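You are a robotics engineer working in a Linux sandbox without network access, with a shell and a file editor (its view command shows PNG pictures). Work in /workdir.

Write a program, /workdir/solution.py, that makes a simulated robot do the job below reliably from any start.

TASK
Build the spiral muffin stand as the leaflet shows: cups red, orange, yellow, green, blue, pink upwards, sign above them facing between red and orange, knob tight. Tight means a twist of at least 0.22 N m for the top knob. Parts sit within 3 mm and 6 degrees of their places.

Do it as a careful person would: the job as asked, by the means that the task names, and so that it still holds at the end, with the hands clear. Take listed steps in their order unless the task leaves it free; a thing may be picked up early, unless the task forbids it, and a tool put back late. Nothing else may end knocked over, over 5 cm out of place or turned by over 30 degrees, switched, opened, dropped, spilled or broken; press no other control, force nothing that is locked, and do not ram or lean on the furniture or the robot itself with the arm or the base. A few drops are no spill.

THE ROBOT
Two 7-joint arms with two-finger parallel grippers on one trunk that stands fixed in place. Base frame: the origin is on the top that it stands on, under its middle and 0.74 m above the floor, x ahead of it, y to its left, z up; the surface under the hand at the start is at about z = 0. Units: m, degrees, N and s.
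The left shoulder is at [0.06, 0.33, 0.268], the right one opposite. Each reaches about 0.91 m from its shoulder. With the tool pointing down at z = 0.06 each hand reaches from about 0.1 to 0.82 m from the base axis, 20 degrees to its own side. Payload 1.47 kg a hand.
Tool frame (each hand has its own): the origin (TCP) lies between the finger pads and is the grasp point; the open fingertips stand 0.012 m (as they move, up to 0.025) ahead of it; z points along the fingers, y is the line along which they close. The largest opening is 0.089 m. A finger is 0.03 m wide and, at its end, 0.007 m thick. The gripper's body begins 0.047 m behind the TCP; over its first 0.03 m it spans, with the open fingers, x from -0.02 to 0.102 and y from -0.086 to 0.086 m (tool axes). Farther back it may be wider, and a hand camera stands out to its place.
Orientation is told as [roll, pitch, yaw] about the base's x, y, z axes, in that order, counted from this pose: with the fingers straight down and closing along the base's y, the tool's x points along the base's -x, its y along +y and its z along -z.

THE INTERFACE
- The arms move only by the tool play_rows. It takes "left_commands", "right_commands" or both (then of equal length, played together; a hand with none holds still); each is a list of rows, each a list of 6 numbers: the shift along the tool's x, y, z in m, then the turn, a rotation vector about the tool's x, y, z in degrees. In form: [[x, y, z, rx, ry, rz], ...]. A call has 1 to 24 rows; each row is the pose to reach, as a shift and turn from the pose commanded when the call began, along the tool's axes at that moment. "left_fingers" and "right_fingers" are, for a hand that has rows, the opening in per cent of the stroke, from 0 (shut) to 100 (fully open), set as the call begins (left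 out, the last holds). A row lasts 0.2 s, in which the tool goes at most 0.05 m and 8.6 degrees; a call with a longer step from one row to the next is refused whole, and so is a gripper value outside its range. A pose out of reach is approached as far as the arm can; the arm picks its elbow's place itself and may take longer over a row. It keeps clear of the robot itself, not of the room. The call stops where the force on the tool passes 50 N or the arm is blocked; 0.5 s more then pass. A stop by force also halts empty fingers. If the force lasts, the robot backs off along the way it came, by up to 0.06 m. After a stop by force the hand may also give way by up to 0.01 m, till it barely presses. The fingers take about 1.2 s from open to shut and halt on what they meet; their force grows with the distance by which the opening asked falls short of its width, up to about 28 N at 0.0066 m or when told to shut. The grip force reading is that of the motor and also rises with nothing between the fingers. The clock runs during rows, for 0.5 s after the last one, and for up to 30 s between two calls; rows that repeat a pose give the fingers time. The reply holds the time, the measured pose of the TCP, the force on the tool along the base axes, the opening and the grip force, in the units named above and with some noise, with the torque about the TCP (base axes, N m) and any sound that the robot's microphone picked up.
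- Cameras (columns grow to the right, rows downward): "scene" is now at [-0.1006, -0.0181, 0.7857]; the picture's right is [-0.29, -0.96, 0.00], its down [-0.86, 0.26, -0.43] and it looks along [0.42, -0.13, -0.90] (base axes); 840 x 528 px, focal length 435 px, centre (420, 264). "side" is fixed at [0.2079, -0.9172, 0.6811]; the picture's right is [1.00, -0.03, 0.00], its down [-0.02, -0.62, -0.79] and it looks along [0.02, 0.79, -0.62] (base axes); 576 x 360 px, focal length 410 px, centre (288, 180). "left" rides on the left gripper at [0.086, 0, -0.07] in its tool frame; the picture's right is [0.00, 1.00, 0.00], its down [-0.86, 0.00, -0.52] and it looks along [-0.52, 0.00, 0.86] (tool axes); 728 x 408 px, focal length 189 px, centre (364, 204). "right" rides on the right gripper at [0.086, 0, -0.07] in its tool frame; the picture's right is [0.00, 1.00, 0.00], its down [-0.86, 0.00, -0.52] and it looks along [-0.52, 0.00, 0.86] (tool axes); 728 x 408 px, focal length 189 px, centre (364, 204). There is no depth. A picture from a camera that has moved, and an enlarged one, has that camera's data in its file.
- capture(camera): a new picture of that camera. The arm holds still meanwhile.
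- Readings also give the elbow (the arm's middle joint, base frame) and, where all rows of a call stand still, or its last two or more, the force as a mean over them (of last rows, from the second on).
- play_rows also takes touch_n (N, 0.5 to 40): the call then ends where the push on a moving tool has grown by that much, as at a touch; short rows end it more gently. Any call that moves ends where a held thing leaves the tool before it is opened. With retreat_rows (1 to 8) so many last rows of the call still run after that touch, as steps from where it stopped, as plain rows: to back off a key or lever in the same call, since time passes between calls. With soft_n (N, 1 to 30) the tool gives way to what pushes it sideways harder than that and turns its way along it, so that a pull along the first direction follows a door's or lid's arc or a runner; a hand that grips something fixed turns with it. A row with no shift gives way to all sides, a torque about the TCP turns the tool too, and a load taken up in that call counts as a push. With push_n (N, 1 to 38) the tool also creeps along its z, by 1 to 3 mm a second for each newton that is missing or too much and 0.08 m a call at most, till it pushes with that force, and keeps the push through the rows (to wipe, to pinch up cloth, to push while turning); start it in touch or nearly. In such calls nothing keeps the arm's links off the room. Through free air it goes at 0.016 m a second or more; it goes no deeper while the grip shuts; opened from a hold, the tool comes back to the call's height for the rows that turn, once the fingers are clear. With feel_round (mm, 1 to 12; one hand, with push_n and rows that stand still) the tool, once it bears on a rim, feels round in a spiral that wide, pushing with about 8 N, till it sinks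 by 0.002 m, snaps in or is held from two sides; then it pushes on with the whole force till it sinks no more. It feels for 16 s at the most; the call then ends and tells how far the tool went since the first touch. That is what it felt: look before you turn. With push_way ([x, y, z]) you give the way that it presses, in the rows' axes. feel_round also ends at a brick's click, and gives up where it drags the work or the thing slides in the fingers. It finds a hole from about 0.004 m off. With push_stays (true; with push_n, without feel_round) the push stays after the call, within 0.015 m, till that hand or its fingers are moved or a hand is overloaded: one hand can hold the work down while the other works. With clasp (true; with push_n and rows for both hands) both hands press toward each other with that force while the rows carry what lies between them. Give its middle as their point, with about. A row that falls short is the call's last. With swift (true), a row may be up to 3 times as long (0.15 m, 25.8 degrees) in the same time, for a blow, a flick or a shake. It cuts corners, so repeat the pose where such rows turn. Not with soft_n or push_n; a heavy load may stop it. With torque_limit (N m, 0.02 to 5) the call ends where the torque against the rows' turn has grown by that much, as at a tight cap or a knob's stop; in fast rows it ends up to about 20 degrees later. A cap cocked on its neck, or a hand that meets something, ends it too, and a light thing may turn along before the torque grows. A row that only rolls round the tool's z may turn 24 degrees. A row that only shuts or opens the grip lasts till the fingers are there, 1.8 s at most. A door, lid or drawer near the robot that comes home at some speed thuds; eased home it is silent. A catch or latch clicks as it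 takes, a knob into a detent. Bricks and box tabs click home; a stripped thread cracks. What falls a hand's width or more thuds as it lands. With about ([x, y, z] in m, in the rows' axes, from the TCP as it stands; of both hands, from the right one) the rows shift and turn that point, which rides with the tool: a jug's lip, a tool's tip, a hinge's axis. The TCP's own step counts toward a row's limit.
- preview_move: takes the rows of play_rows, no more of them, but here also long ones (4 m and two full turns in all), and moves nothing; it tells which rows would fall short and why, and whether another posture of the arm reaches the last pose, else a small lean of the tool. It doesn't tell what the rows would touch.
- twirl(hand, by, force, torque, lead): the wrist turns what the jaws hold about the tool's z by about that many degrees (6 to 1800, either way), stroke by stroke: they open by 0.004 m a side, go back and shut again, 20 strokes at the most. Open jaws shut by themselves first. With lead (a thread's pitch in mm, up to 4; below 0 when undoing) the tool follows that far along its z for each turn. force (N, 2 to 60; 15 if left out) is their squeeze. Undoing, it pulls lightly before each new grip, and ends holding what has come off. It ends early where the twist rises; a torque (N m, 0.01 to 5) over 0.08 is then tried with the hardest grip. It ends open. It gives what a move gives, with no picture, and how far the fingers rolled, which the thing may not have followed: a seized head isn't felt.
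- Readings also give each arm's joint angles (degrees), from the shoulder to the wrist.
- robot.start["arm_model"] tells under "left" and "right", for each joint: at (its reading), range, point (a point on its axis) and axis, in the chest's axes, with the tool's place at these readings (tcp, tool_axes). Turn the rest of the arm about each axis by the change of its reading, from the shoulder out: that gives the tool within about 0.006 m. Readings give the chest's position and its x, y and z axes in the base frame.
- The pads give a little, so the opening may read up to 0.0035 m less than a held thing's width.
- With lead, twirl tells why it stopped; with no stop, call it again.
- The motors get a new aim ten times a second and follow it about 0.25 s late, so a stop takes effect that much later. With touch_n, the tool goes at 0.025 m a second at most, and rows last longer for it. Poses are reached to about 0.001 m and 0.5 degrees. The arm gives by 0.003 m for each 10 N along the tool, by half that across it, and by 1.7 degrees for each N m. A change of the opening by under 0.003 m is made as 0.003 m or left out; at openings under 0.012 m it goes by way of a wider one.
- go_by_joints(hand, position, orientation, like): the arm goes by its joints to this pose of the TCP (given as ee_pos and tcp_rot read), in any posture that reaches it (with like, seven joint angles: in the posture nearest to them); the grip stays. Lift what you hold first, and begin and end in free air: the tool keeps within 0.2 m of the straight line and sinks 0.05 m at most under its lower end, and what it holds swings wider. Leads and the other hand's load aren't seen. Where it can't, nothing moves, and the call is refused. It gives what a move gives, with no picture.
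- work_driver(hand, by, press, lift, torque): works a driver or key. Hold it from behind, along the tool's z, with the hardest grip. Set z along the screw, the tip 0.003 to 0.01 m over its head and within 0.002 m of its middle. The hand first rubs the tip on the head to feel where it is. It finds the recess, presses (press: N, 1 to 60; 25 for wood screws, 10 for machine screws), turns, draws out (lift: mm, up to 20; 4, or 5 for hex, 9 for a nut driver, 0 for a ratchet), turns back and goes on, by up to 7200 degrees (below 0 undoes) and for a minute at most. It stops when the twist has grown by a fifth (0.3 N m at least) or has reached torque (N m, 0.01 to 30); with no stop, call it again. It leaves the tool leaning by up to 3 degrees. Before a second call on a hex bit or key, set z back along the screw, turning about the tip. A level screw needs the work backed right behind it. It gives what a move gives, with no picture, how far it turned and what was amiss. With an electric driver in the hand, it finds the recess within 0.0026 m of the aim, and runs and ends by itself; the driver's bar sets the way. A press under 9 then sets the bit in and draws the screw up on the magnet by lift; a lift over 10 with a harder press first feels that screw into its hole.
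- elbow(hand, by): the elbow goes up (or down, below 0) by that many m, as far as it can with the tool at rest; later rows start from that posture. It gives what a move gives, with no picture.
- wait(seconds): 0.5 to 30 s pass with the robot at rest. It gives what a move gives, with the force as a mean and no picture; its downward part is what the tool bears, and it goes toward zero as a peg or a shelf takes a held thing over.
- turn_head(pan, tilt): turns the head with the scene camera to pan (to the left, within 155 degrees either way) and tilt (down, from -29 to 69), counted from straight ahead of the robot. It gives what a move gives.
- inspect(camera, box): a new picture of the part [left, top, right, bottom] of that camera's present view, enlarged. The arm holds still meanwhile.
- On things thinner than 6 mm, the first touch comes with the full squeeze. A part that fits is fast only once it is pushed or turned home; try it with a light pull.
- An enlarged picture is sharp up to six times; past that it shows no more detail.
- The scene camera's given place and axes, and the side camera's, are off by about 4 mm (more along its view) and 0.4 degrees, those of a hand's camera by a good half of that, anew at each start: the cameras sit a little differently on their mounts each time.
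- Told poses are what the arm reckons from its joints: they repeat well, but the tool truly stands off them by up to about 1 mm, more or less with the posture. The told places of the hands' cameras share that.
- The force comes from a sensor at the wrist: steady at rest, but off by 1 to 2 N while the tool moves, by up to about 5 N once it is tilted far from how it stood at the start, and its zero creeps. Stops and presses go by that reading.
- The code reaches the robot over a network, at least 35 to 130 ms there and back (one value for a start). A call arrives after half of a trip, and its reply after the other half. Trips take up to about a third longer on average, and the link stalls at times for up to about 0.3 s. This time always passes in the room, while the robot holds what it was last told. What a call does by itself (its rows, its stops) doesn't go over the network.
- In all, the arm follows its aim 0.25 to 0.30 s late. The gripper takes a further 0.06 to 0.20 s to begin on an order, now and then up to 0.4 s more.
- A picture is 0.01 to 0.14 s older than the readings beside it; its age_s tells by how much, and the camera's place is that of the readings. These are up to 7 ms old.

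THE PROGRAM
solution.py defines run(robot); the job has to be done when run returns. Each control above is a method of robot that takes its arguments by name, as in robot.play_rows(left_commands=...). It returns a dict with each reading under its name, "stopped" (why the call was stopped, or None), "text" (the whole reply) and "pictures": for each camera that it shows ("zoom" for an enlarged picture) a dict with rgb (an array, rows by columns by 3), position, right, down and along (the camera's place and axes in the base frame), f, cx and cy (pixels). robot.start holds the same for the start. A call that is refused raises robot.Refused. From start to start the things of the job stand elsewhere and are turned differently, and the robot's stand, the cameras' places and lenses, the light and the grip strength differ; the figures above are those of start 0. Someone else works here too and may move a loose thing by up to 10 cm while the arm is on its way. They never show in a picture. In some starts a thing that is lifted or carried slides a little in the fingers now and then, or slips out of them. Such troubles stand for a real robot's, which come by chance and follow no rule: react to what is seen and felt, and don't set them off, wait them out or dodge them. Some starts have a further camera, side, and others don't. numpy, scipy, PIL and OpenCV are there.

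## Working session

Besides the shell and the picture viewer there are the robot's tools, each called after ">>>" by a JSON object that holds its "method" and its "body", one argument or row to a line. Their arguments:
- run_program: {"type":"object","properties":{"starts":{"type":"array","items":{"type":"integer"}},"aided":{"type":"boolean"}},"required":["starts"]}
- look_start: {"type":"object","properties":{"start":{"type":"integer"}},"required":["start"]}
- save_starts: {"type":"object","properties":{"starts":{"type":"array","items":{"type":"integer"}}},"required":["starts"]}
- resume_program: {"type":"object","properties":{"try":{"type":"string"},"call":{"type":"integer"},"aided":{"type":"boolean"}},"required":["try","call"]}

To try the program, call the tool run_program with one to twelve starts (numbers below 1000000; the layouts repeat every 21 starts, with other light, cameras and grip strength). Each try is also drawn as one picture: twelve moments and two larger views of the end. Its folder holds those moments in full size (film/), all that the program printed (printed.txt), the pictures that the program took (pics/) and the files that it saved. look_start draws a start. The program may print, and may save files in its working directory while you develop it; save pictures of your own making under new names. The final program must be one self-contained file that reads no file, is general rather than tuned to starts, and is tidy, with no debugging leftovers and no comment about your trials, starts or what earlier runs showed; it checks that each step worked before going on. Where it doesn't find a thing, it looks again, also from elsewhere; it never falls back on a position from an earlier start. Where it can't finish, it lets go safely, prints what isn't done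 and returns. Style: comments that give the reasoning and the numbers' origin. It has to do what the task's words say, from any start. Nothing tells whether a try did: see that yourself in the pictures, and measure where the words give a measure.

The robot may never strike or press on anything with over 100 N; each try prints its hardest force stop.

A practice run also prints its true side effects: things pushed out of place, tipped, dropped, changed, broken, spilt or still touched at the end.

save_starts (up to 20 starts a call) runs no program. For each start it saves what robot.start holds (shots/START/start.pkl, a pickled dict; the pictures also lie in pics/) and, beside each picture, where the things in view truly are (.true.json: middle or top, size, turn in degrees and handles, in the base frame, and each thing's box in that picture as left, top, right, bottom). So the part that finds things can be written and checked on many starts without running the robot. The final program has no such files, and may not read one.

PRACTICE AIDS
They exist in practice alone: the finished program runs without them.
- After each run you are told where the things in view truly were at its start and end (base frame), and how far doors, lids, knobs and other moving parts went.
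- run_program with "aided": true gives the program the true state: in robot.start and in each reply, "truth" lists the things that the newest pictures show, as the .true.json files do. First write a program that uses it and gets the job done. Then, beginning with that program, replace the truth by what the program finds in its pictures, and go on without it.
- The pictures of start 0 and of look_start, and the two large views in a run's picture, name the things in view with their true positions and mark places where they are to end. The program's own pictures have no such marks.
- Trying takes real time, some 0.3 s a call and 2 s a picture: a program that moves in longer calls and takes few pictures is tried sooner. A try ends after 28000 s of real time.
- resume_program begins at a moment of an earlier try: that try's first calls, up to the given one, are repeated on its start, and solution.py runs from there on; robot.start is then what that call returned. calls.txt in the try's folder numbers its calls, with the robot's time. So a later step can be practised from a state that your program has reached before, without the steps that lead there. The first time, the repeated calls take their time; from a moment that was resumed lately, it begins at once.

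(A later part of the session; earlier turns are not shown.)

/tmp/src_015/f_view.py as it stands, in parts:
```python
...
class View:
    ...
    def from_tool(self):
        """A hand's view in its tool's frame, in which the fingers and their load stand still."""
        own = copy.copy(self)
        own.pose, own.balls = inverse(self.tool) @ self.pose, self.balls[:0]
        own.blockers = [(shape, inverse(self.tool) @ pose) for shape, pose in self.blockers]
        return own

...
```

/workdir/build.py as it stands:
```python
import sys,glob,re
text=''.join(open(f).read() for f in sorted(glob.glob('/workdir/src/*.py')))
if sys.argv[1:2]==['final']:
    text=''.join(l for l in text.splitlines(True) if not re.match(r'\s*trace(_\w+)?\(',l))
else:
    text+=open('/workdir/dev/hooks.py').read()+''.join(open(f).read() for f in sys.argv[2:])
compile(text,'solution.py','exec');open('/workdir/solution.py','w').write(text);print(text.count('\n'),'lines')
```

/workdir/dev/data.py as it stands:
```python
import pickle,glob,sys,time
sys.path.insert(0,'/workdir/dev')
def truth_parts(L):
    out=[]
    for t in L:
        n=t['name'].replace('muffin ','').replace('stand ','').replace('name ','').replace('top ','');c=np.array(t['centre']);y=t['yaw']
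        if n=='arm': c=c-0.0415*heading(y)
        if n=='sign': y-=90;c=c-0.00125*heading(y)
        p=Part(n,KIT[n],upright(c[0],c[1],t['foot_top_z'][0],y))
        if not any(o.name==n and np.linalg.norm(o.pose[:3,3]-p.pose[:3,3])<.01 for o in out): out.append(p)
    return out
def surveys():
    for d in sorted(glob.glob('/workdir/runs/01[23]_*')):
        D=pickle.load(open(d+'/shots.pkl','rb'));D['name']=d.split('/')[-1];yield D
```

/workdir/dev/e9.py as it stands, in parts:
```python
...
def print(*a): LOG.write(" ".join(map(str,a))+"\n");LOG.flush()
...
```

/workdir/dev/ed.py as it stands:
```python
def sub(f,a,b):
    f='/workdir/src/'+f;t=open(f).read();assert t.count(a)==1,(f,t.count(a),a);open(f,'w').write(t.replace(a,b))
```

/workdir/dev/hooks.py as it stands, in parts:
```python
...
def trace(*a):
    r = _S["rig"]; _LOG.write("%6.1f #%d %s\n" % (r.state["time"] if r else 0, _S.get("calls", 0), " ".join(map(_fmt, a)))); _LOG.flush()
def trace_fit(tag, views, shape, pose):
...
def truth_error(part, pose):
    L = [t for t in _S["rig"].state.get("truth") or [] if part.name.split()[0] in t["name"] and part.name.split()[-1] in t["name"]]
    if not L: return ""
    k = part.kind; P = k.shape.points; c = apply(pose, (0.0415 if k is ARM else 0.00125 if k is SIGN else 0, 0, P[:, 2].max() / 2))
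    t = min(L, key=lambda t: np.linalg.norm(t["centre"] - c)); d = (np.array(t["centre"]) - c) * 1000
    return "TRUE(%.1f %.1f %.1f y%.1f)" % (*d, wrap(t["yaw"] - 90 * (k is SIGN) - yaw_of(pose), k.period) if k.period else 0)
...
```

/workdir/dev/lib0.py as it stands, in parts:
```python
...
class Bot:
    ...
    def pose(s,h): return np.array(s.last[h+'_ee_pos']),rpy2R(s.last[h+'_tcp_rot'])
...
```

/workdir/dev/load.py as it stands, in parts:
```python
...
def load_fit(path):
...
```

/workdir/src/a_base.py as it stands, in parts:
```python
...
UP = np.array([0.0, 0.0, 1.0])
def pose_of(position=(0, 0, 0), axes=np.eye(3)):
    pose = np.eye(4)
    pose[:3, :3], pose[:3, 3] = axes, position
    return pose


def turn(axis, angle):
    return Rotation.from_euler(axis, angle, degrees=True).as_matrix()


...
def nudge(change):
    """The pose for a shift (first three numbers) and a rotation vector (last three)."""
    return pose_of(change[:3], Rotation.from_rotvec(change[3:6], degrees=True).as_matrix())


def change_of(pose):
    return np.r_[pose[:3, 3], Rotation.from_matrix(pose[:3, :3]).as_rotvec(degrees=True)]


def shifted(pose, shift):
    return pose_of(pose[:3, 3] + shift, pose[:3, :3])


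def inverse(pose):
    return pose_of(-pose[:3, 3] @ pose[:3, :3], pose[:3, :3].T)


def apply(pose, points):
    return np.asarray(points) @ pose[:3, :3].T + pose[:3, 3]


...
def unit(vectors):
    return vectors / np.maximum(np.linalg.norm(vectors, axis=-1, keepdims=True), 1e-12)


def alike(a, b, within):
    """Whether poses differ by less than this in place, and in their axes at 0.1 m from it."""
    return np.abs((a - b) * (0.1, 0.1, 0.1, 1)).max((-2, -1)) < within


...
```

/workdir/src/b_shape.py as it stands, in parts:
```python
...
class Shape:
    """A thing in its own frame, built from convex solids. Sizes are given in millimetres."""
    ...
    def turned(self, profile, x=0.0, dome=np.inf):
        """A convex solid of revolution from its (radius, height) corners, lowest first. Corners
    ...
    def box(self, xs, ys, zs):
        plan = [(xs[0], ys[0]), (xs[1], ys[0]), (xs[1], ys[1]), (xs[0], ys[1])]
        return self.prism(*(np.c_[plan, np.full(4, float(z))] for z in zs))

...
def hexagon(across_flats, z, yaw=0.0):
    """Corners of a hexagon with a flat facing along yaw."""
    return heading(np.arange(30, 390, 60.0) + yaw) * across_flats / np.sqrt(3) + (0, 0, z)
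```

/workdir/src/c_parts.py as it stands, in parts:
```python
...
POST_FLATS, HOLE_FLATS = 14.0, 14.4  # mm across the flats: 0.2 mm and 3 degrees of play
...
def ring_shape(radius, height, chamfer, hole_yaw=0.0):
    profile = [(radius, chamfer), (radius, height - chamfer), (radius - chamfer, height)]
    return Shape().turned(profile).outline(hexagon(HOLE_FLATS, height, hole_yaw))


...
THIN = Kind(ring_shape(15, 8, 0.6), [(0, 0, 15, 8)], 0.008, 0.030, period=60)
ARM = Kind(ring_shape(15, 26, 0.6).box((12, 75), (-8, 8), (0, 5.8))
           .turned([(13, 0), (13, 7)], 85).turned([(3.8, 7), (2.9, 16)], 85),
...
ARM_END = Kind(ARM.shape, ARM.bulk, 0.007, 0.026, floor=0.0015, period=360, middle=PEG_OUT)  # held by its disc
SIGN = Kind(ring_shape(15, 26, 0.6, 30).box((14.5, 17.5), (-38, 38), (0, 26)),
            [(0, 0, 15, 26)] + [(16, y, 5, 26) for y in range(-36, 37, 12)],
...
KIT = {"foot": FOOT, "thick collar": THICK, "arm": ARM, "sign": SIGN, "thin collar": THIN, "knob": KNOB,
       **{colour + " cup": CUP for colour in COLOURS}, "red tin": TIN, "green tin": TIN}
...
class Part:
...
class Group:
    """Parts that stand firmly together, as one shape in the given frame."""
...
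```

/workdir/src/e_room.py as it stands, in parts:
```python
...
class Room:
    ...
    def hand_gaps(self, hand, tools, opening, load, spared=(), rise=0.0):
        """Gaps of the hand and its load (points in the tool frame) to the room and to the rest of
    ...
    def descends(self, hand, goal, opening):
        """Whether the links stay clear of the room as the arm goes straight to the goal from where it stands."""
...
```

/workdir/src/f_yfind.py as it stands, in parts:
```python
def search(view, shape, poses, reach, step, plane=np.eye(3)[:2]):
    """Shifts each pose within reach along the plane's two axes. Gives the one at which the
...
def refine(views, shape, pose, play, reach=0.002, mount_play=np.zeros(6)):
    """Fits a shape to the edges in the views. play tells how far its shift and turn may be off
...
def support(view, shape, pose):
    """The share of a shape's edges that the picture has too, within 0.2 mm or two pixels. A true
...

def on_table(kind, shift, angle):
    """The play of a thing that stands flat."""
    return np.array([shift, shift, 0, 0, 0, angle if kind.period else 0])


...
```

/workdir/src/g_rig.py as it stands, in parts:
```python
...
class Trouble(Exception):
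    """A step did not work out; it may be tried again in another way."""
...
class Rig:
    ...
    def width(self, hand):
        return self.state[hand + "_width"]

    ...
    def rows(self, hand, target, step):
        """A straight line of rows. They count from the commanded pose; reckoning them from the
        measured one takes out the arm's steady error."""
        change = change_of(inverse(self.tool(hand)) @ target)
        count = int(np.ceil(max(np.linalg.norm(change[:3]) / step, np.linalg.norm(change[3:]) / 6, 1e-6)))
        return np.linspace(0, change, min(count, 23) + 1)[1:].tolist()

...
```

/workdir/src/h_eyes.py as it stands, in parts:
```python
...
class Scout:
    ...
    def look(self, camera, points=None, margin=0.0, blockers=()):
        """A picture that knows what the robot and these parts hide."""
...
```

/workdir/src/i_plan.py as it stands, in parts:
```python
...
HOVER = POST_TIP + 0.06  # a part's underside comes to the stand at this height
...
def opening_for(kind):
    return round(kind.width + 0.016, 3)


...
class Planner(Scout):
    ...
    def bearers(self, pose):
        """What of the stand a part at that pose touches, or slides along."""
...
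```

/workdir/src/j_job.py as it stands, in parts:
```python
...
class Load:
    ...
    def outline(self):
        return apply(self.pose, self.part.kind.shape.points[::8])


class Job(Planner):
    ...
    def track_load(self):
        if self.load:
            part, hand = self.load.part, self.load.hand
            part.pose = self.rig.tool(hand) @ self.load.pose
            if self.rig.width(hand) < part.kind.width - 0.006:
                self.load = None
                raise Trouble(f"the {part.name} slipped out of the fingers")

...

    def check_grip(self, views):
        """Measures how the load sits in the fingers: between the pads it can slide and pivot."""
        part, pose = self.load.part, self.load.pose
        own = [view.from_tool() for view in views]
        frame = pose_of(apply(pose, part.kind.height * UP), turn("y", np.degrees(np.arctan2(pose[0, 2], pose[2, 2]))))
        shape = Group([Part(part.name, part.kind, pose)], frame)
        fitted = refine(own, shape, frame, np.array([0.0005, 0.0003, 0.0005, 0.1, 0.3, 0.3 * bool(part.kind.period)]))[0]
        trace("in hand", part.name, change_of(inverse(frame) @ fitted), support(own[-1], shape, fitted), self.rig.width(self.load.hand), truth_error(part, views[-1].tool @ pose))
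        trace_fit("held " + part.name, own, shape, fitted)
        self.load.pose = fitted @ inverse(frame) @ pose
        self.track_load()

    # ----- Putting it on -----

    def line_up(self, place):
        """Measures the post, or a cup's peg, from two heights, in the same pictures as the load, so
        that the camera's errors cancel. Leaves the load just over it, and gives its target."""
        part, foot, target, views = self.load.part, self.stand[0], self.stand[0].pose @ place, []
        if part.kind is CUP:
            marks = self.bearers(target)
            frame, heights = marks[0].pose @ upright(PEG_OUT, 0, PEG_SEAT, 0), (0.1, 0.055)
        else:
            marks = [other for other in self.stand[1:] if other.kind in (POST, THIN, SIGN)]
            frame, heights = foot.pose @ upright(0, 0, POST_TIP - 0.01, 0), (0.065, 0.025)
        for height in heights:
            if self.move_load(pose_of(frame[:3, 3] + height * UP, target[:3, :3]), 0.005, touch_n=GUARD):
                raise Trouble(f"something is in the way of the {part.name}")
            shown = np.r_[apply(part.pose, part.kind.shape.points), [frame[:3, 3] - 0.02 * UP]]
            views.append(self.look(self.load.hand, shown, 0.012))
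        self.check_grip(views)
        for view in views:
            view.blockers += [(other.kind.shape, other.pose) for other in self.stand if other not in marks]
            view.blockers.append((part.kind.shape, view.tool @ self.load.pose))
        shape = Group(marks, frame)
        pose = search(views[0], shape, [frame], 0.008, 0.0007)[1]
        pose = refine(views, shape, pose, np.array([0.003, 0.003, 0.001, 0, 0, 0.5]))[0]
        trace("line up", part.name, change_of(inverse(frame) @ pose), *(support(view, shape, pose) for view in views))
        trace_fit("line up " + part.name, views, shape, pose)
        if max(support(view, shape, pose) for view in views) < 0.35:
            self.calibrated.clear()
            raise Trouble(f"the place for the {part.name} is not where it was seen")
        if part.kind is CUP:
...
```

View /tmp/a.png

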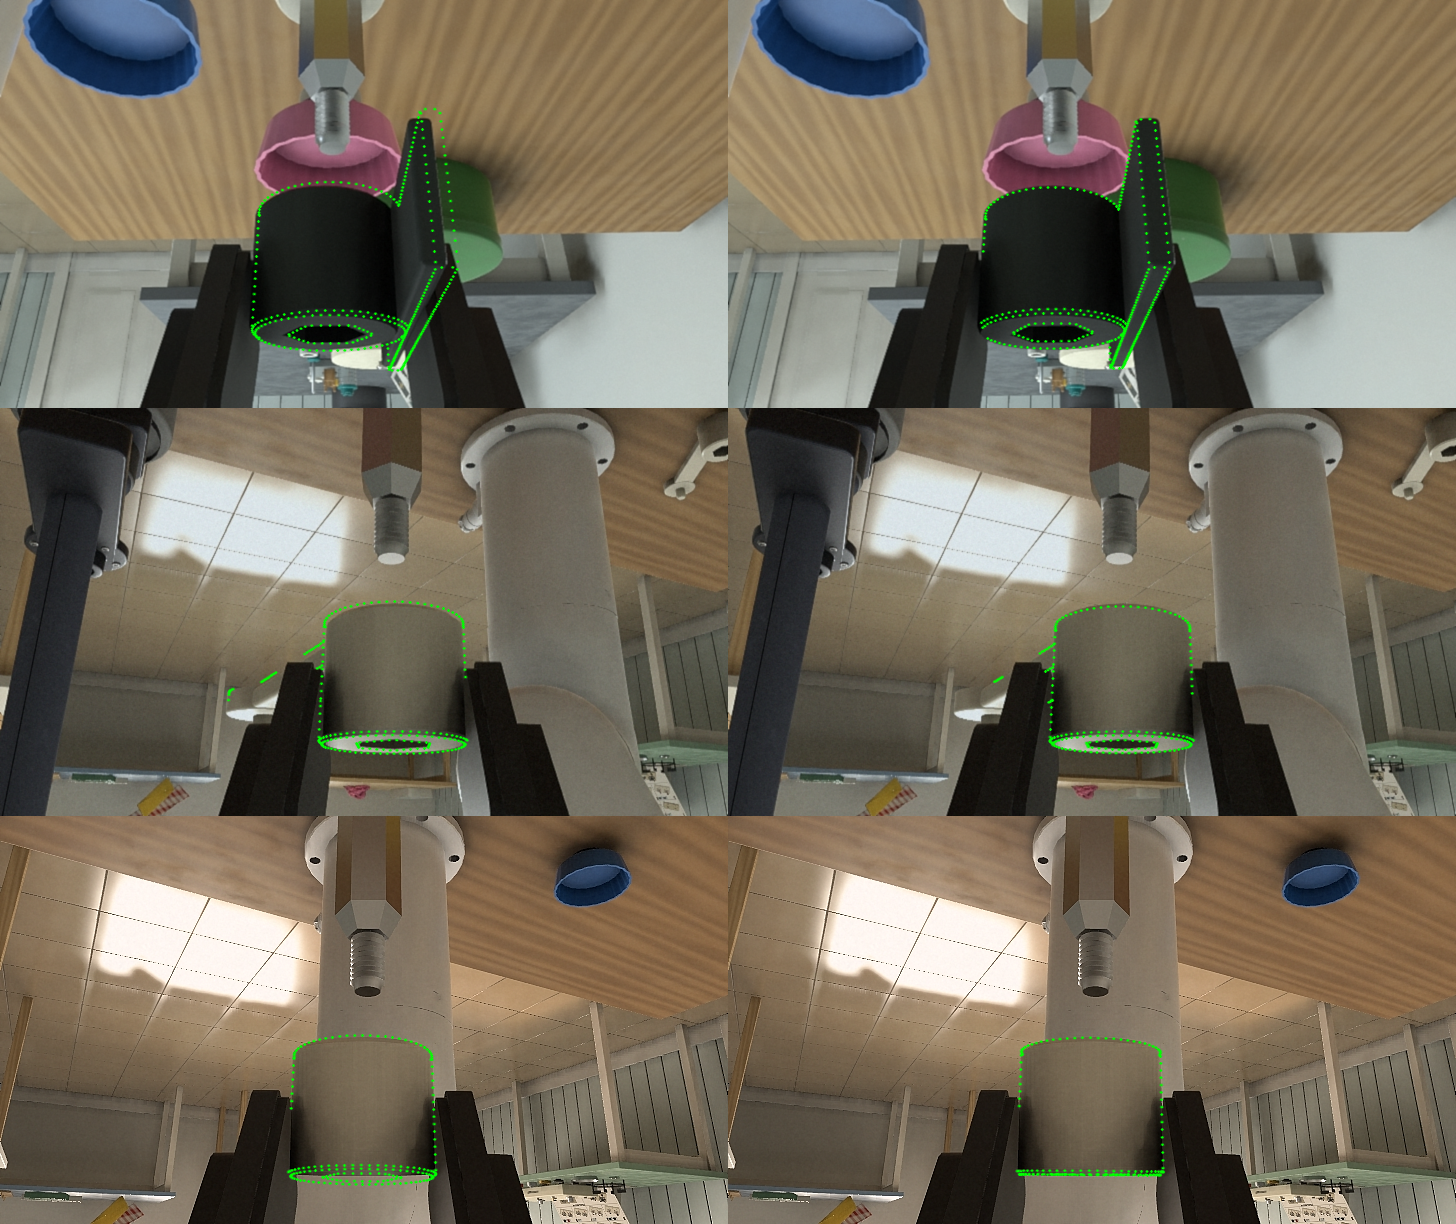

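```bash
cd /workdir; grep -h "calibrate" runs/021_start14/log.txt runs/017_start0/log.txt runs/017_start9/log.txt| cut -c1-190; grep -n -A22 "PLAN sign" runs/021_start14/log.txt | cut -c1-170; grep -h "PLAN" runs/021_start14/log.txt | cut -c1-50
```

```text
  33.7 #30 calibrate left <289.5 -200.9 0.0 y-30.1 l0.0> [885.18 939.84 927.90 mm 0.85 0.80 0.82] [0.72 0.64 -1.61 mm 0.29 0.22 0.00]
  64.0 #59 calibrate right <288.0 -202.3 0.0 y-30.5 l0.0> [975.77 891.42 963.66 mm 0.91 0.91 0.89] [0.00 -1.38 3.73 mm 0.24 0.13 0.34]
  30.6 #30 calibrate left <275.4 -90.5 0.0 y-3.0 l0.0> [947.79 810.34 884.68 mm 0.92 0.94 0.83] [-0.77 2.62 -2.90 mm 0.17 0.06 0.01]
  56.0 #56 calibrate right <274.1 -91.7 0.0 y-3.4 l0.0> [965.01 884.25 772.54 mm 0.89 0.83 0.91] [0.55 0.57 -0.69 mm -0.10 -0.04 0.25]
  29.4 #28 calibrate left <284.0 -198.3 0.0 y28.4 l0.0> [883.69 935.74 892.47 mm 0.92 0.82 0.91] [-2.90 1.86 -0.22 mm 0.26 0.46 -0.41]
  56.0 #56 calibrate right <286.1 -197.1 0.0 y28.2 l0.0> [971.89 828.42 825.24 mm 0.92 0.87 0.90] [1.11 -1.60 1.80 mm 0.04 0.07 -0.28]
436:1147.2 #823 PLAN sign right 1.743 <465.9 -291.4 0.0 y177.4 l0.0> grasp [-0 -0.5 -0.866]
437-1149.4 #824 route right [[-1, -37, -3, 130, 12, 100, -137], [-108, -14, 83, 133, 4, 44, 73], [-84, 16, 76, 140, 22, 41, 68]]
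438-1156.8 #830 locate sign <466.5 -290.7 0.0 y175.9 l0.0> 0.8214 0.6765 moved [-0.55 -0.73 0.00 mm 0.00 0.00 -1.50] TRUE(1.8 1.6 0.0 y0.1)
439-1159.2 #832 locate sign <466.6 -290.9 0.0 y176.0 l0.0> 0.7578 0.638 moved [-0.19 0.23 0.00 mm 0.00 0.00 0.03] TRUE(1.6 1.9 0.0 y0.0)
440-1163.8 #834 gripped 0.0328 28.1 [0.8 0.9 -0.3] off [-0.52 -0.56 0.55 mm -0.12 -0.10 0.14]
441-1165.2 #836 route right [[-82, 14, 75, 140, 26, 41, 66], [-88, -16, 73, 110, 27, 31, 49], [21, -27, 22, 124, -13, 101, -51]]
442-1177.6 #846 in hand sign [0.17 -0.29 0.72 mm -0.00 0.18 0.02] 0.3194 0.0328 TRUE(0.2 -1.2 0.1 y0.4)
443-1177.6 #846 line up sign [0.16 -0.08 0.05 mm 0.00 0.00 0.03] 0.8909 0.9383
444-1182.9 #849   run 0.2281 [0.4 0.7 0.2] [-0.11 0.03 -0.02] 
445-1184.0 #850   feel 0.2267 [0.5 1.4 1.9] [-0.07 0.02 -0.02]
446-1185.0 #851   feel 0.2253 [0.3 1.9 2.3] [-0.05 0.04 -0.01]
447-1186.1 #852   feel 0.224 [0.8 1.8 3.2] [-0.05 0 -0.01]
448-1187.1 #853   feel 0.2227 [2 2.7 2.8] [0 -0.03 -0.01]
449-1188.2 #854   feel 0.2208 [1.1 0.7 1.3] [-0.05 0 0]
450-1189.2 #855   feel 0.2192 [-0.5 0.6 0.6] [-0.11 0.02 0]
451-1190.3 #856   feel 0.2172 [0 0.3 0.1] [-0.15 0.03 -0.01]
452-1191.9 #857   run 0.1985 [0 -0.1 0] [-0.11 0.02 0] 
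453-1193.0 #858   feel 0.1977 [0 -0.1 0.4] [-0.09 0.02 0]
454-1194.0 #859   feel 0.1978 [0 0.1 0.4] [-0.11 0.03 0]
455-1195.1 #860   feel 0.1966 [0.4 -0.2 0.6] [-0.09 0.05 -0.02]
456-1196.1 #861   feel 0.1959 [0.2 0.1 1.9] [-0.09 0.04 -0.01]
457-1197.2 #862   feel 0.1956 [0.1 0 3.3] [-0.1 0 0.01]
458-1198.2 #863   feel 0.1955 [0.2 0 3.2] [-0.09 -0.01 0.01]
  67.2 #63 PLAN thick collar right 2.447 <428.9 15
 139.9 #101 PLAN thick collar left 2.762 <430.1 15
 246.5 #156 PLAN arm right 1.409 <467.3 -451.1 0.0
 321.6 #208 PLAN arm right 1.44 <263.4 -71.7 0.0 y
 380.3 #251 PLAN arm right 1.786 <236.2 -419.9 0.0
 413.1 #276 PLAN arm right 2.372 <199.9 -477.8 0.0
 477.0 #320 PLAN arm right 2.794 <323.8 -329.8 0.0
 540.8 #372 PLAN arm right 4.621 <166.2 -215.9 0.0
 642.8 #438 PLAN arm right 1.63 <517.7 -400.3 0.0 
 699.4 #479 PLAN arm right 3.252 <72.4 -46.9 0.0 y
 748.0 #507 PLAN arm right 1.389 <520.0 -200.0 0.0
 799.6 #549 PLAN red cup right 1.551 <318.6 -505.3
 848.4 #584 PLAN orange cup right 1.359 <409.1 67.
 904.9 #626 PLAN yellow cup right 1.411 <399.9 -50
 956.2 #666 PLAN green cup right 1.495 <211.0 132.
1051.7 #744 PLAN blue cup right 3.437 <81.2 -447.1
1103.4 #786 PLAN pink cup right 1.353 <314.7 136.3
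1147.2 #823 PLAN sign right 1.743 <465.9 -291.4 0.
1203.9 #868 PLAN thin collar left 3.22 <464.8 -33.
1249.7 #894 PLAN thin collar right 1.015 <400.0 40
1300.7 #934 PLAN knob left 1.903 <420.2 -117.7 0.0
```

```bash
cd /workdir; cat > /tmp/h3.py <<'EOF'
exec(open('/workdir/dev/load.py').read())
import collections
T=collections.defaultdict(list)
for f in sorted(_g.glob('/workdir/runs/0[12][0-9]_*/fit*.pkl')):
    if not pickle.load(open(f,'rb'))['tag'].startswith('held'): continue
    D=load_fit(f);V=D['views'];s=unit(D['pose'][:3,3]-V[0].pose[:3,3]);best=[]
    for d in np.arange(-4,9,1.)/1000:
        p=refine(V,D['shape'],shifted(D['pose'],d*s),np.array([.0002,.0004,.0002,.1,.2,.1]),0.001)[0]
        best.append((np.mean([support(v,D['shape'],p) for v in V]),(p[:3,3]-D['pose'][:3,3])@s*1000))
    b=max(best);T[f[14:].split('/')[0],V[0].camera].append('%s %.1f(%.2f)'%(D['tag'][5:].split()[-1][:4],b[1],b[0]))
for k,v in T.items(): print(*k,' '.join(v))
EOF
python /tmp/h3.py
```

```text
014_start18 left coll 0.0(0.85) arm 2.0(0.52)
015_start18 left coll 0.0(0.87) arm 3.0(0.75)
015_start18 right coll 1.0(0.83) arm 3.0(0.78) arm 3.9(0.62) arm 2.9(0.63) arm 1.9(0.56)
017_start0 left coll 0.0(0.83) arm 4.0(0.65) arm 2.9(0.75) cup 0.1(0.77) cup 0.1(0.86) knob -0.9(0.78)
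017_start0 right arm 0.0(0.57) arm 0.1(0.64) arm 3.1(0.80) arm 3.0(0.71) cup -0.1(0.85) cup -0.0(0.82) cup 2.0(0.79) cup -2.0(0.76) sign -0.9(0.83) coll 1.0(0.80)
017_start18 left coll -0.9(0.93) arm 0.0(0.75) arm 0.0(0.61)
017_start18 right arm 3.0(0.66) arm 0.1(0.63) arm 0.3(0.65)
017_start5 right coll -1.0(0.87) arm 0.1(0.61) arm 2.0(0.66) arm 1.0(0.75) arm 1.0(0.67)
017_start5 left arm 3.0(0.67)
017_start9 left coll 0.0(0.86) arm 1.0(0.60)
017_start9 right arm 4.0(0.56) arm 3.0(0.67) arm 5.0(0.63) arm -0.0(0.55) arm -0.9(0.60) cup 0.9(0.84) cup -1.1(0.76) cup -0.0(0.78) cup 0.0(0.88) cup 0.0(0.78) cup 0.9(0.85) sign 1.0(0.82) coll 1.0(0.79) knob -0.1(0.84)
021_start1 right coll 2.0(0.89) arm 2.0(0.55)
021_start1 left arm 1.0(0.61) arm 3.0(0.67) arm 3.0(0.64) arm 1.0(0.75) arm 0.9(0.71) cup 0.9(0.74) cup -0.1(0.79) cup 0.9(0.83) cup -0.0(0.85)
021_start14 left coll -1.0(0.87) knob 1.0(0.82)
021_start14 right arm 2.0(0.65) arm 0.0(0.66) arm 0.1(0.65) arm 2.0(0.65) arm 4.9(0.68) arm 1.0(0.59) cup -1.0(0.81) cup 0.0(0.80) cup 0.8(0.78) cup -0.1(0.83) cup 0.9(0.81) cup -1.1(0.73) sign 4.0(0.73) coll 1.1(0.78)
021_start18 left coll 0.0(0.91) arm 1.0(0.71) arm 0.0(0.66) cup 0.1(0.82) cup 0.0(0.83) cup 0.0(0.69) sign 2.0(0.78)
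021_start18 right arm 2.0(0.71) arm 0.9(0.62) arm 0.1(0.61) arm 2.0(0.72) cup -0.1(0.85) cup 0.9(0.78) cup -0.1(0.80) coll 1.9(0.79) knob -0.1(0.75)
```

```bash
cd /workdir; cat > /tmp/h4.py <<'EOF'
exec(open('/workdir/dev/load.py').read())
F=[load_fit(f) for f in sorted(_g.glob('/workdir/runs/0[12][0-9]_*/fit*.pkl')) if pickle.load(open(f,'rb'))['tag']=='held arm'][::2]
for r,lo,h,ch,cw in ((15,.6,26,.6,.6),(14.8,.6,26,.6,.6),(15,1,26,1,1),(15,1.4,26,1,1),(15,.6,25.7,.6,.6),(15,1,25.7,.6,.6),(14.8,1,25.7,.6,.6),(14.8,1,26,1,1),(14.6,1,25.7,1,1),(15,1.4,25.7,1,1),(14.8,1.4,25.7,1,1)):
    sh=Shape().turned([(r,lo),(r,h-ch),(r-cw,h)]).outline(hexagon(HOLE_FLATS,h)).box((12,75),(-8,8),(0,5.8)).turned([(13,0),(13,7)],85).turned([(3.8,7),(2.9,16)],85)
    out=[]
    for D in F:
        G=D['shape'];G.members=[(sh,G.members[0][1])];V=D['views'][1:];s=unit(D['pose'][:3,3]-V[0].pose[:3,3])
        p=refine(V,G,D['pose'],np.array([.003,.001,.001,.1,.3,.3]),0.0015)[0];out.append((support(V[0],G,p),(p[:3,3]-D['pose'][:3,3])@s*1000))
    print(r,lo,h,ch,np.mean(out,0).round(2),np.std(out,0).round(2))
EOF
python /tmp/h4.py
```

```text
Traceback (most recent call last):
  File "/tmp/h4.py", line 7, in <module>
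    G=D['shape'];G.members=[(sh,G.members[0][1])];V=D['views'][1:];s=unit(D['pose'][:3,3]-V[0].pose[:3,3])
                                                                                          ~^^^
IndexError: list index out of range
```

```bash
cd /workdir; sed -i "s/D\['views'\]\[1:\]/D['views'][-1:]/" /tmp/h4.py; python /tmp/h4.py
```

```text
15 0.6 26 0.6 [0.62 0.63] [0.05 0.72]
14.8 0.6 26 0.6 [0.62 0.33] [0.05 0.59]
15 1 26 1 [0.65 0.41] [0.07 0.58]
15 1.4 26 1 [0.64 0.48] [0.07 0.75]
15 0.6 25.7 0.6 [0.63 0.38] [0.06 0.64]
15 1 25.7 0.6 [0.62 0.44] [0.06 0.64]
14.8 1 25.7 0.6 [0.62 0.21] [0.06 0.6 ]
14.8 1 26 1 [0.66 0.11] [0.07 0.56]
14.6 1 25.7 1 [ 0.64 -0.39] [0.07 0.72]
15 1.4 25.7 1 [0.67 0.39] [0.05 0.71]
14.8 1.4 25.7 1 [0.66 0.11] [0.06 0.59]
```

```bash
cd /workdir; cat > /tmp/h5.py <<'EOF'
exec(open('/workdir/dev/load.py').read())
for tag in ('locate arm','seat arm','locate sign','held sign'):
  F=[load_fit(f) for f in sorted(_g.glob('/workdir/runs/0[12][0-9]_*/fit*.pkl')) if pickle.load(open(f,'rb'))['tag']==tag][::2 if 'arm' in tag else 1]
  for r,ch in ((15,.6),(14.85,.8),(14.85,1),(15,1)):
    sh=ring_shape(r,26,ch).box((12,75),(-8,8),(0,5.8)).turned([(13,0),(13,7)],85).turned([(3.8,7),(2.9,16)],85) if 'arm' in tag else ring_shape(r,26,ch,30).box((14.5, 17.5), (-38, 38), (0, 26))
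    out=[]
    for D in F:
        G=D['shape'];G.members=[(sh,G.members[0][1])];V=D['views'][-1:]
        p=refine(V,G,D['pose'],np.array([.002,.002,.0003,0,0,1]),0.0015)[0];out.append(support(V[0],G,p))
    print(tag,r,ch,np.mean(out).round(3),np.min(out).round(2))
EOF
python /tmp/h5.py
```

```text
locate arm 15 0.6 0.837 0.65
locate arm 14.85 0.8 0.855 0.68
locate arm 14.85 1 0.853 0.71
locate arm 15 1 0.858 0.7
seat arm 15 0.6 0.697 0.56
seat arm 14.85 0.8 0.73 0.59
seat arm 14.85 1 0.742 0.63
seat arm 15 1 0.757 0.64
locate sign 15 0.6 0.856 0.79
locate sign 14.85 0.8 0.888 0.85
locate sign 14.85 1 0.876 0.84
locate sign 15 1 0.883 0.84
held sign 15 0.6 0.699 0.37
held sign 14.85 0.8 0.752 0.44
held sign 14.85 1 0.768 0.5
held sign 15 1 0.764 0.48
```

```bash
cd /workdir; python - <<'EOF'
exec(open('/workdir/dev/ed.py').read())
sub('c_parts.py','ring_shape(15, 26, 0.6).box','ring_shape(14.9, 26, 1).box')
sub('c_parts.py','ring_shape(15, 26, 0.6, 30)','ring_shape(14.9, 26, 1, 30)')
sub('f_yfind.py','''def on_table(kind,''','''def fit_held(views, shape, frame, keyed):
    """Fits a load in the tool's frame; frame is where it was gripped, with z upwards. Between the
    pads it can pivot and slide. The camera sees badly how far off it is, so a slide other than
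    straight down is believed only if it fits much better."""
    play, fits = np.array([0.0005, 0.0008, 0.0005, 0.1, 0.3, 0.3 * keyed]), []
    pivots = [frame @ pose_of(axes=turn("y", angle)) for angle in range(-16, 17, 2)]
    for poses, reach, plane, doubt in (([frame], 0, (0, 0), 0), (pivots, 0.012, (0, 1), 0.06), (pivots, 0.008, (1, 1), 0.2)):
        pose = search(views[-1], shape, poses, reach, 0.0006, (frame[:3, ::2][:, :2] * plane).T)[1]
        pose = refine(views, shape, pose, play * (1, 1, 1, 1, 1 + 10 * doubt, 1))[0]
        fits.append((np.mean([support(view, shape, pose) for view in views]) - doubt, pose))
    return max(fits, key=lambda fit: fit[0])


def on_table(kind,''')
EOF
cat > dev/h1.py <<'EOF'
exec(open('/workdir/dev/load.py').read())
R=np.random.default_rng(1);rows=[]
for f in sorted(_g.glob('/workdir/runs/0[12][0-9]_*/fit*.pkl'))[int(sys.argv[1])::2]:
    if not pickle.load(open(f,'rb'))['tag'].startswith('held'): continue
    D=load_fit(f);k=KIT[D['tag'][5:]];out=f[14:].replace('.pkl','')+' %-12s'%D['tag'][5:];r=[]
    for d in (np.zeros(6),np.r_[0,0,R.uniform(0,.008),0,R.uniform(-10,10),0],np.r_[R.uniform(-.006,.006),0,R.uniform(-.006,.006),0,R.uniform(-10,10),0]):
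        t0=time.time();s,p=fit_held(D['views'],D['shape'],D['pose']@nudge(d),bool(k.period))
        e=change_of(inverse(D['pose'])@p)
        out+=' | d %4.1f %4.1f %5.1f'%(d[0]*1e3,d[2]*1e3,d[4])+' s%.2f e%4.1f %5.1f'%(s,np.linalg.norm(e[:3])*1e3,e[4])
        r+=[s,np.linalg.norm(e[:3])*1e3,abs(e[4])]
    rows.append(r)
    if r[1]>1.5 or r[2]>1 or r[4]>2.5 or r[5]>2.5 or r[7]>3.5 or r[8]>3: print(out,'%.1fs'%(time.time()-t0))
print(np.percentile(rows,[0,50,90,100],axis=0).round(2))
EOF
python dev/h1.py 0 > /tmp/o0 & python dev/h1.py 1; wait; cat /tmp/o0
```

```text
014_start18/fit017 arm          | d  0.0  0.0   0.0 s0.44 e 0.3  -0.1 | d  0.0  4.1   9.0 s0.49 e 0.3  -1.1 | d -4.3  5.4  -3.8 s0.38 e 4.0  -2.2 0.6s
017_start0/fit107 pink cup     | d  0.0  0.0   0.0 s0.69 e 1.2  -0.2 | d  0.0  5.5   5.7 s0.69 e 1.5  -0.3 | d -3.7  3.6  -6.2 s0.52 e 4.0   1.5 0.6s
017_start18/fit046 arm          | d  0.0  0.0   0.0 s0.59 e 0.4   0.1 | d  0.0  1.2  -0.4 s0.58 e 0.8  -0.4 | d  4.7 -0.9   1.8 s0.61 e 4.2   1.4 0.7s
017_start9/fit044 arm          | d  0.0  0.0   0.0 s0.66 e 0.7  -0.1 | d  0.0  5.2  -1.4 s0.58 e 0.8   0.2 | d  4.4  1.6   6.2 s0.56 e 3.8   0.1 0.7s
017_start9/fit058 arm          | d  0.0  0.0   0.0 s0.83 e 0.6   6.0 | d  0.0  2.7   0.9 s0.81 e 0.5   5.4 | d -3.6  6.0  -5.1 s0.72 e 2.7   5.5 0.5s
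021_start1/fit028 arm          | d  0.0  0.0   0.0 s0.61 e 0.3   0.1 | d  0.0  6.1   1.9 s0.55 e 0.2   0.0 | d  5.0  2.3   0.0 s0.52 e 4.5   0.4 0.7s
021_start1/fit056 arm          | d  0.0  0.0   0.0 s0.66 e 0.1  -0.2 | d  0.0  6.3  -4.1 s0.64 e 0.5  -0.2 | d  3.2  0.3  -7.0 s0.62 e 3.6   0.8 0.7s
021_start14/fit054 arm          | d  0.0  0.0   0.0 s0.75 e 1.2  -0.2 | d  0.0  6.1  -2.8 s0.49 e 1.5   4.0 | d  1.7 -1.4  -2.4 s0.63 e 1.7  -0.3 0.7s
021_start14/fit121 pink cup     | d  0.0  0.0   0.0 s0.71 e 1.2  -0.1 | d  0.0  6.4   2.6 s0.56 e 1.1  -3.2 | d -1.6  3.1  -9.5 s0.54 e 3.4   2.4 0.7s
[[0.44 0.05 0.   0.46 0.08 0.01 0.38 0.14 0.01]
 [0.76 0.29 0.07 0.68 0.5  0.21 0.61 1.13 0.38]
 [0.85 1.1  0.19 0.81 1.27 1.48 0.74 3.62 1.51]
 [0.87 1.27 6.04 0.83 1.6  5.4  0.81 4.54 5.52]]
017_start18/fit039 arm          | d  0.0  0.0   0.0 s0.65 e 0.4   0.0 | d  0.0  1.2  -0.4 s0.59 e 0.4  -0.1 | d  4.7 -0.9   1.8 s0.58 e 4.0   1.4 0.7s
017_start18/fit053 arm          | d  0.0  0.0   0.0 s0.63 e 0.1  -0.0 | d  0.0  0.2   3.5 s0.56 e 0.1  -0.2 | d  5.0  3.9   7.7 s0.45 e 3.9  -0.1 0.7s
017_start5/fit036 arm          | d  0.0  0.0   0.0 s0.51 e 0.5   1.8 | d  0.0  5.3  -5.1 s0.52 e 0.9   1.2 | d  3.2 -3.5   6.6 s0.59 e 3.7   0.7 0.7s
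017_start5/fit050 arm          | d  0.0  0.0   0.0 s0.68 e 0.3   0.0 | d  0.0  0.5   6.5 s0.56 e 0.3   0.5 | d -4.0 -1.5  -3.7 s0.43 e 4.0   2.5 0.7s
017_start9/fit051 arm          | d  0.0  0.0   0.0 s0.83 e 1.3   0.0 | d  0.0  5.2  -1.4 s0.76 e 1.3   0.4 | d  4.4  1.6   6.2 s0.78 e 3.8   0.2 0.5s
017_start9/fit065 arm          | d  0.0  0.0   0.0 s0.54 e 0.4   2.1 | d  0.0  2.7   0.9 s0.48 e 0.3   1.0 | d -3.6  6.0  -5.1 s0.42 e 2.5  -0.7 0.7s
021_start1/fit021 thick collar | d  0.0  0.0   0.0 s0.87 e 0.9   0.1 | d  0.0  2.5   1.5 s0.81 e 0.9  -0.0 | d  5.7  3.3   5.8 s0.75 e 4.7  -0.3 0.5s
021_start1/fit035 arm          | d  0.0  0.0   0.0 s0.60 e 0.1   0.0 | d  0.0  6.1   1.9 s0.54 e 0.1   0.0 | d  5.0  2.3   0.0 s0.54 e 4.3  -0.0 0.7s
021_start14/fit047 arm          | d  0.0  0.0   0.0 s0.63 e 0.5  -0.1 | d  0.0  2.5  -2.1 s0.56 e 0.6   1.7 | d  5.3 -3.6   9.8 s0.51 e 5.5   1.1 0.7s
021_start14/fit128 sign         | d  0.0  0.0   0.0 s0.47 e 0.6   0.0 | d  0.0  6.4   2.6 s0.51 e 7.5  -1.0 | d -1.6  3.1  -9.5 s0.39 e 7.3   0.8 0.7s
[[0.47 0.06 0.   0.45 0.05 0.   0.39 0.17 0.01]
 [0.77 0.39 0.06 0.72 0.49 0.27 0.61 1.6  0.4 ]
 [0.85 0.85 0.19 0.8  1.03 1.23 0.75 3.99 1.29]
 [0.9  1.29 2.13 0.84 7.52 2.1  0.79 7.35 2.56]]
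```

```bash
cd /workdir; cat > /tmp/e4.py <<'EOF'
exec(open('/workdir/dev/ed.py').read())
t=open('/workdir/src/j_job.py').read()
a=t.index('    def check_grip(');b=t.index('    # ----- Putting it on')
t=t[:a]+'''    def check_grip(self, view, target):
        """Measures how the load sits in the fingers. If it has slid, the hand must still fit at the target."""
        hand, part, pose = self.load.hand, self.load.part, self.load.pose
        frame = pose_of(apply(pose, part.kind.height * UP), turn("y", np.degrees(np.arctan2(pose[0, 2], pose[2, 2]))))
        shape = Group([Part(part.name, part.kind, pose)], frame)
        score, fitted = fit_held(view.from_tool(), shape, frame, bool(part.kind.period))
        trace("in hand", part.name, change_of(inverse(frame) @ fitted), score, self.rig.width(hand), truth_error(part, view.tool @ pose))
        trace_fit("held " + part.name, [view.from_tool()], shape, fitted)
        if score < 0.3:
            raise Trouble(f"the {part.name} is not seen in the fingers as it was gripped")
        self.load.pose = fitted @ inverse(frame) @ pose
        self.track_load()
        if not alike(fitted, frame, 0.003):
            goal, opening = target @ inverse(self.load.pose), opening_for(part.kind)
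            gap = self.room.hand_gaps(hand, goal[None], opening, None, self.bearers(target), HOVER - target[2, 3])[0][0]
            if gap < 0.004 or not self.room.descends(hand, goal, opening):
                raise Trouble(f"the {part.name} has slid too far in the fingers")

'''+t[b:]
open('/workdir/src/j_job.py','w').write(t)
sub('j_job.py','''            views.append(self.look(self.load.hand, shown, 0.012))
        self.check_grip(views)
        for view in views:
            view.blockers += [(other.kind.shape, other.pose) for other in self.stand if other not in marks]
            view.blockers.append((part.kind.shape, view.tool @ self.load.pose))
''','''            views.append(self.look(self.load.hand, shown, 0.012))
            self.check_grip(views[-1], target)
            views[-1].blockers += [(other.kind.shape, other.pose) for other in (*self.stand, part) if other not in marks]
''')
sub('f_yfind.py','def fit_held(views,','def fit_held(view,')
sub('f_yfind.py','search(views[-1], shape, poses, reach, 0.0006, (frame[:3, ::2][:, :2] * plane).T)[1]','search(view, shape, poses, reach, 0.0006, (frame[:3, :3:2] * plane).T)[1]')
sub('f_yfind.py','refine(views, shape, pose, play * (1','refine([view], shape, pose, play * (1')
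sub('f_yfind.py','np.mean([support(view, shape, pose) for view in views]) - doubt','support(view, shape, pose) - doubt')
EOF
python /tmp/e4.py; python build.py dev
```

```text
1940 lines
```

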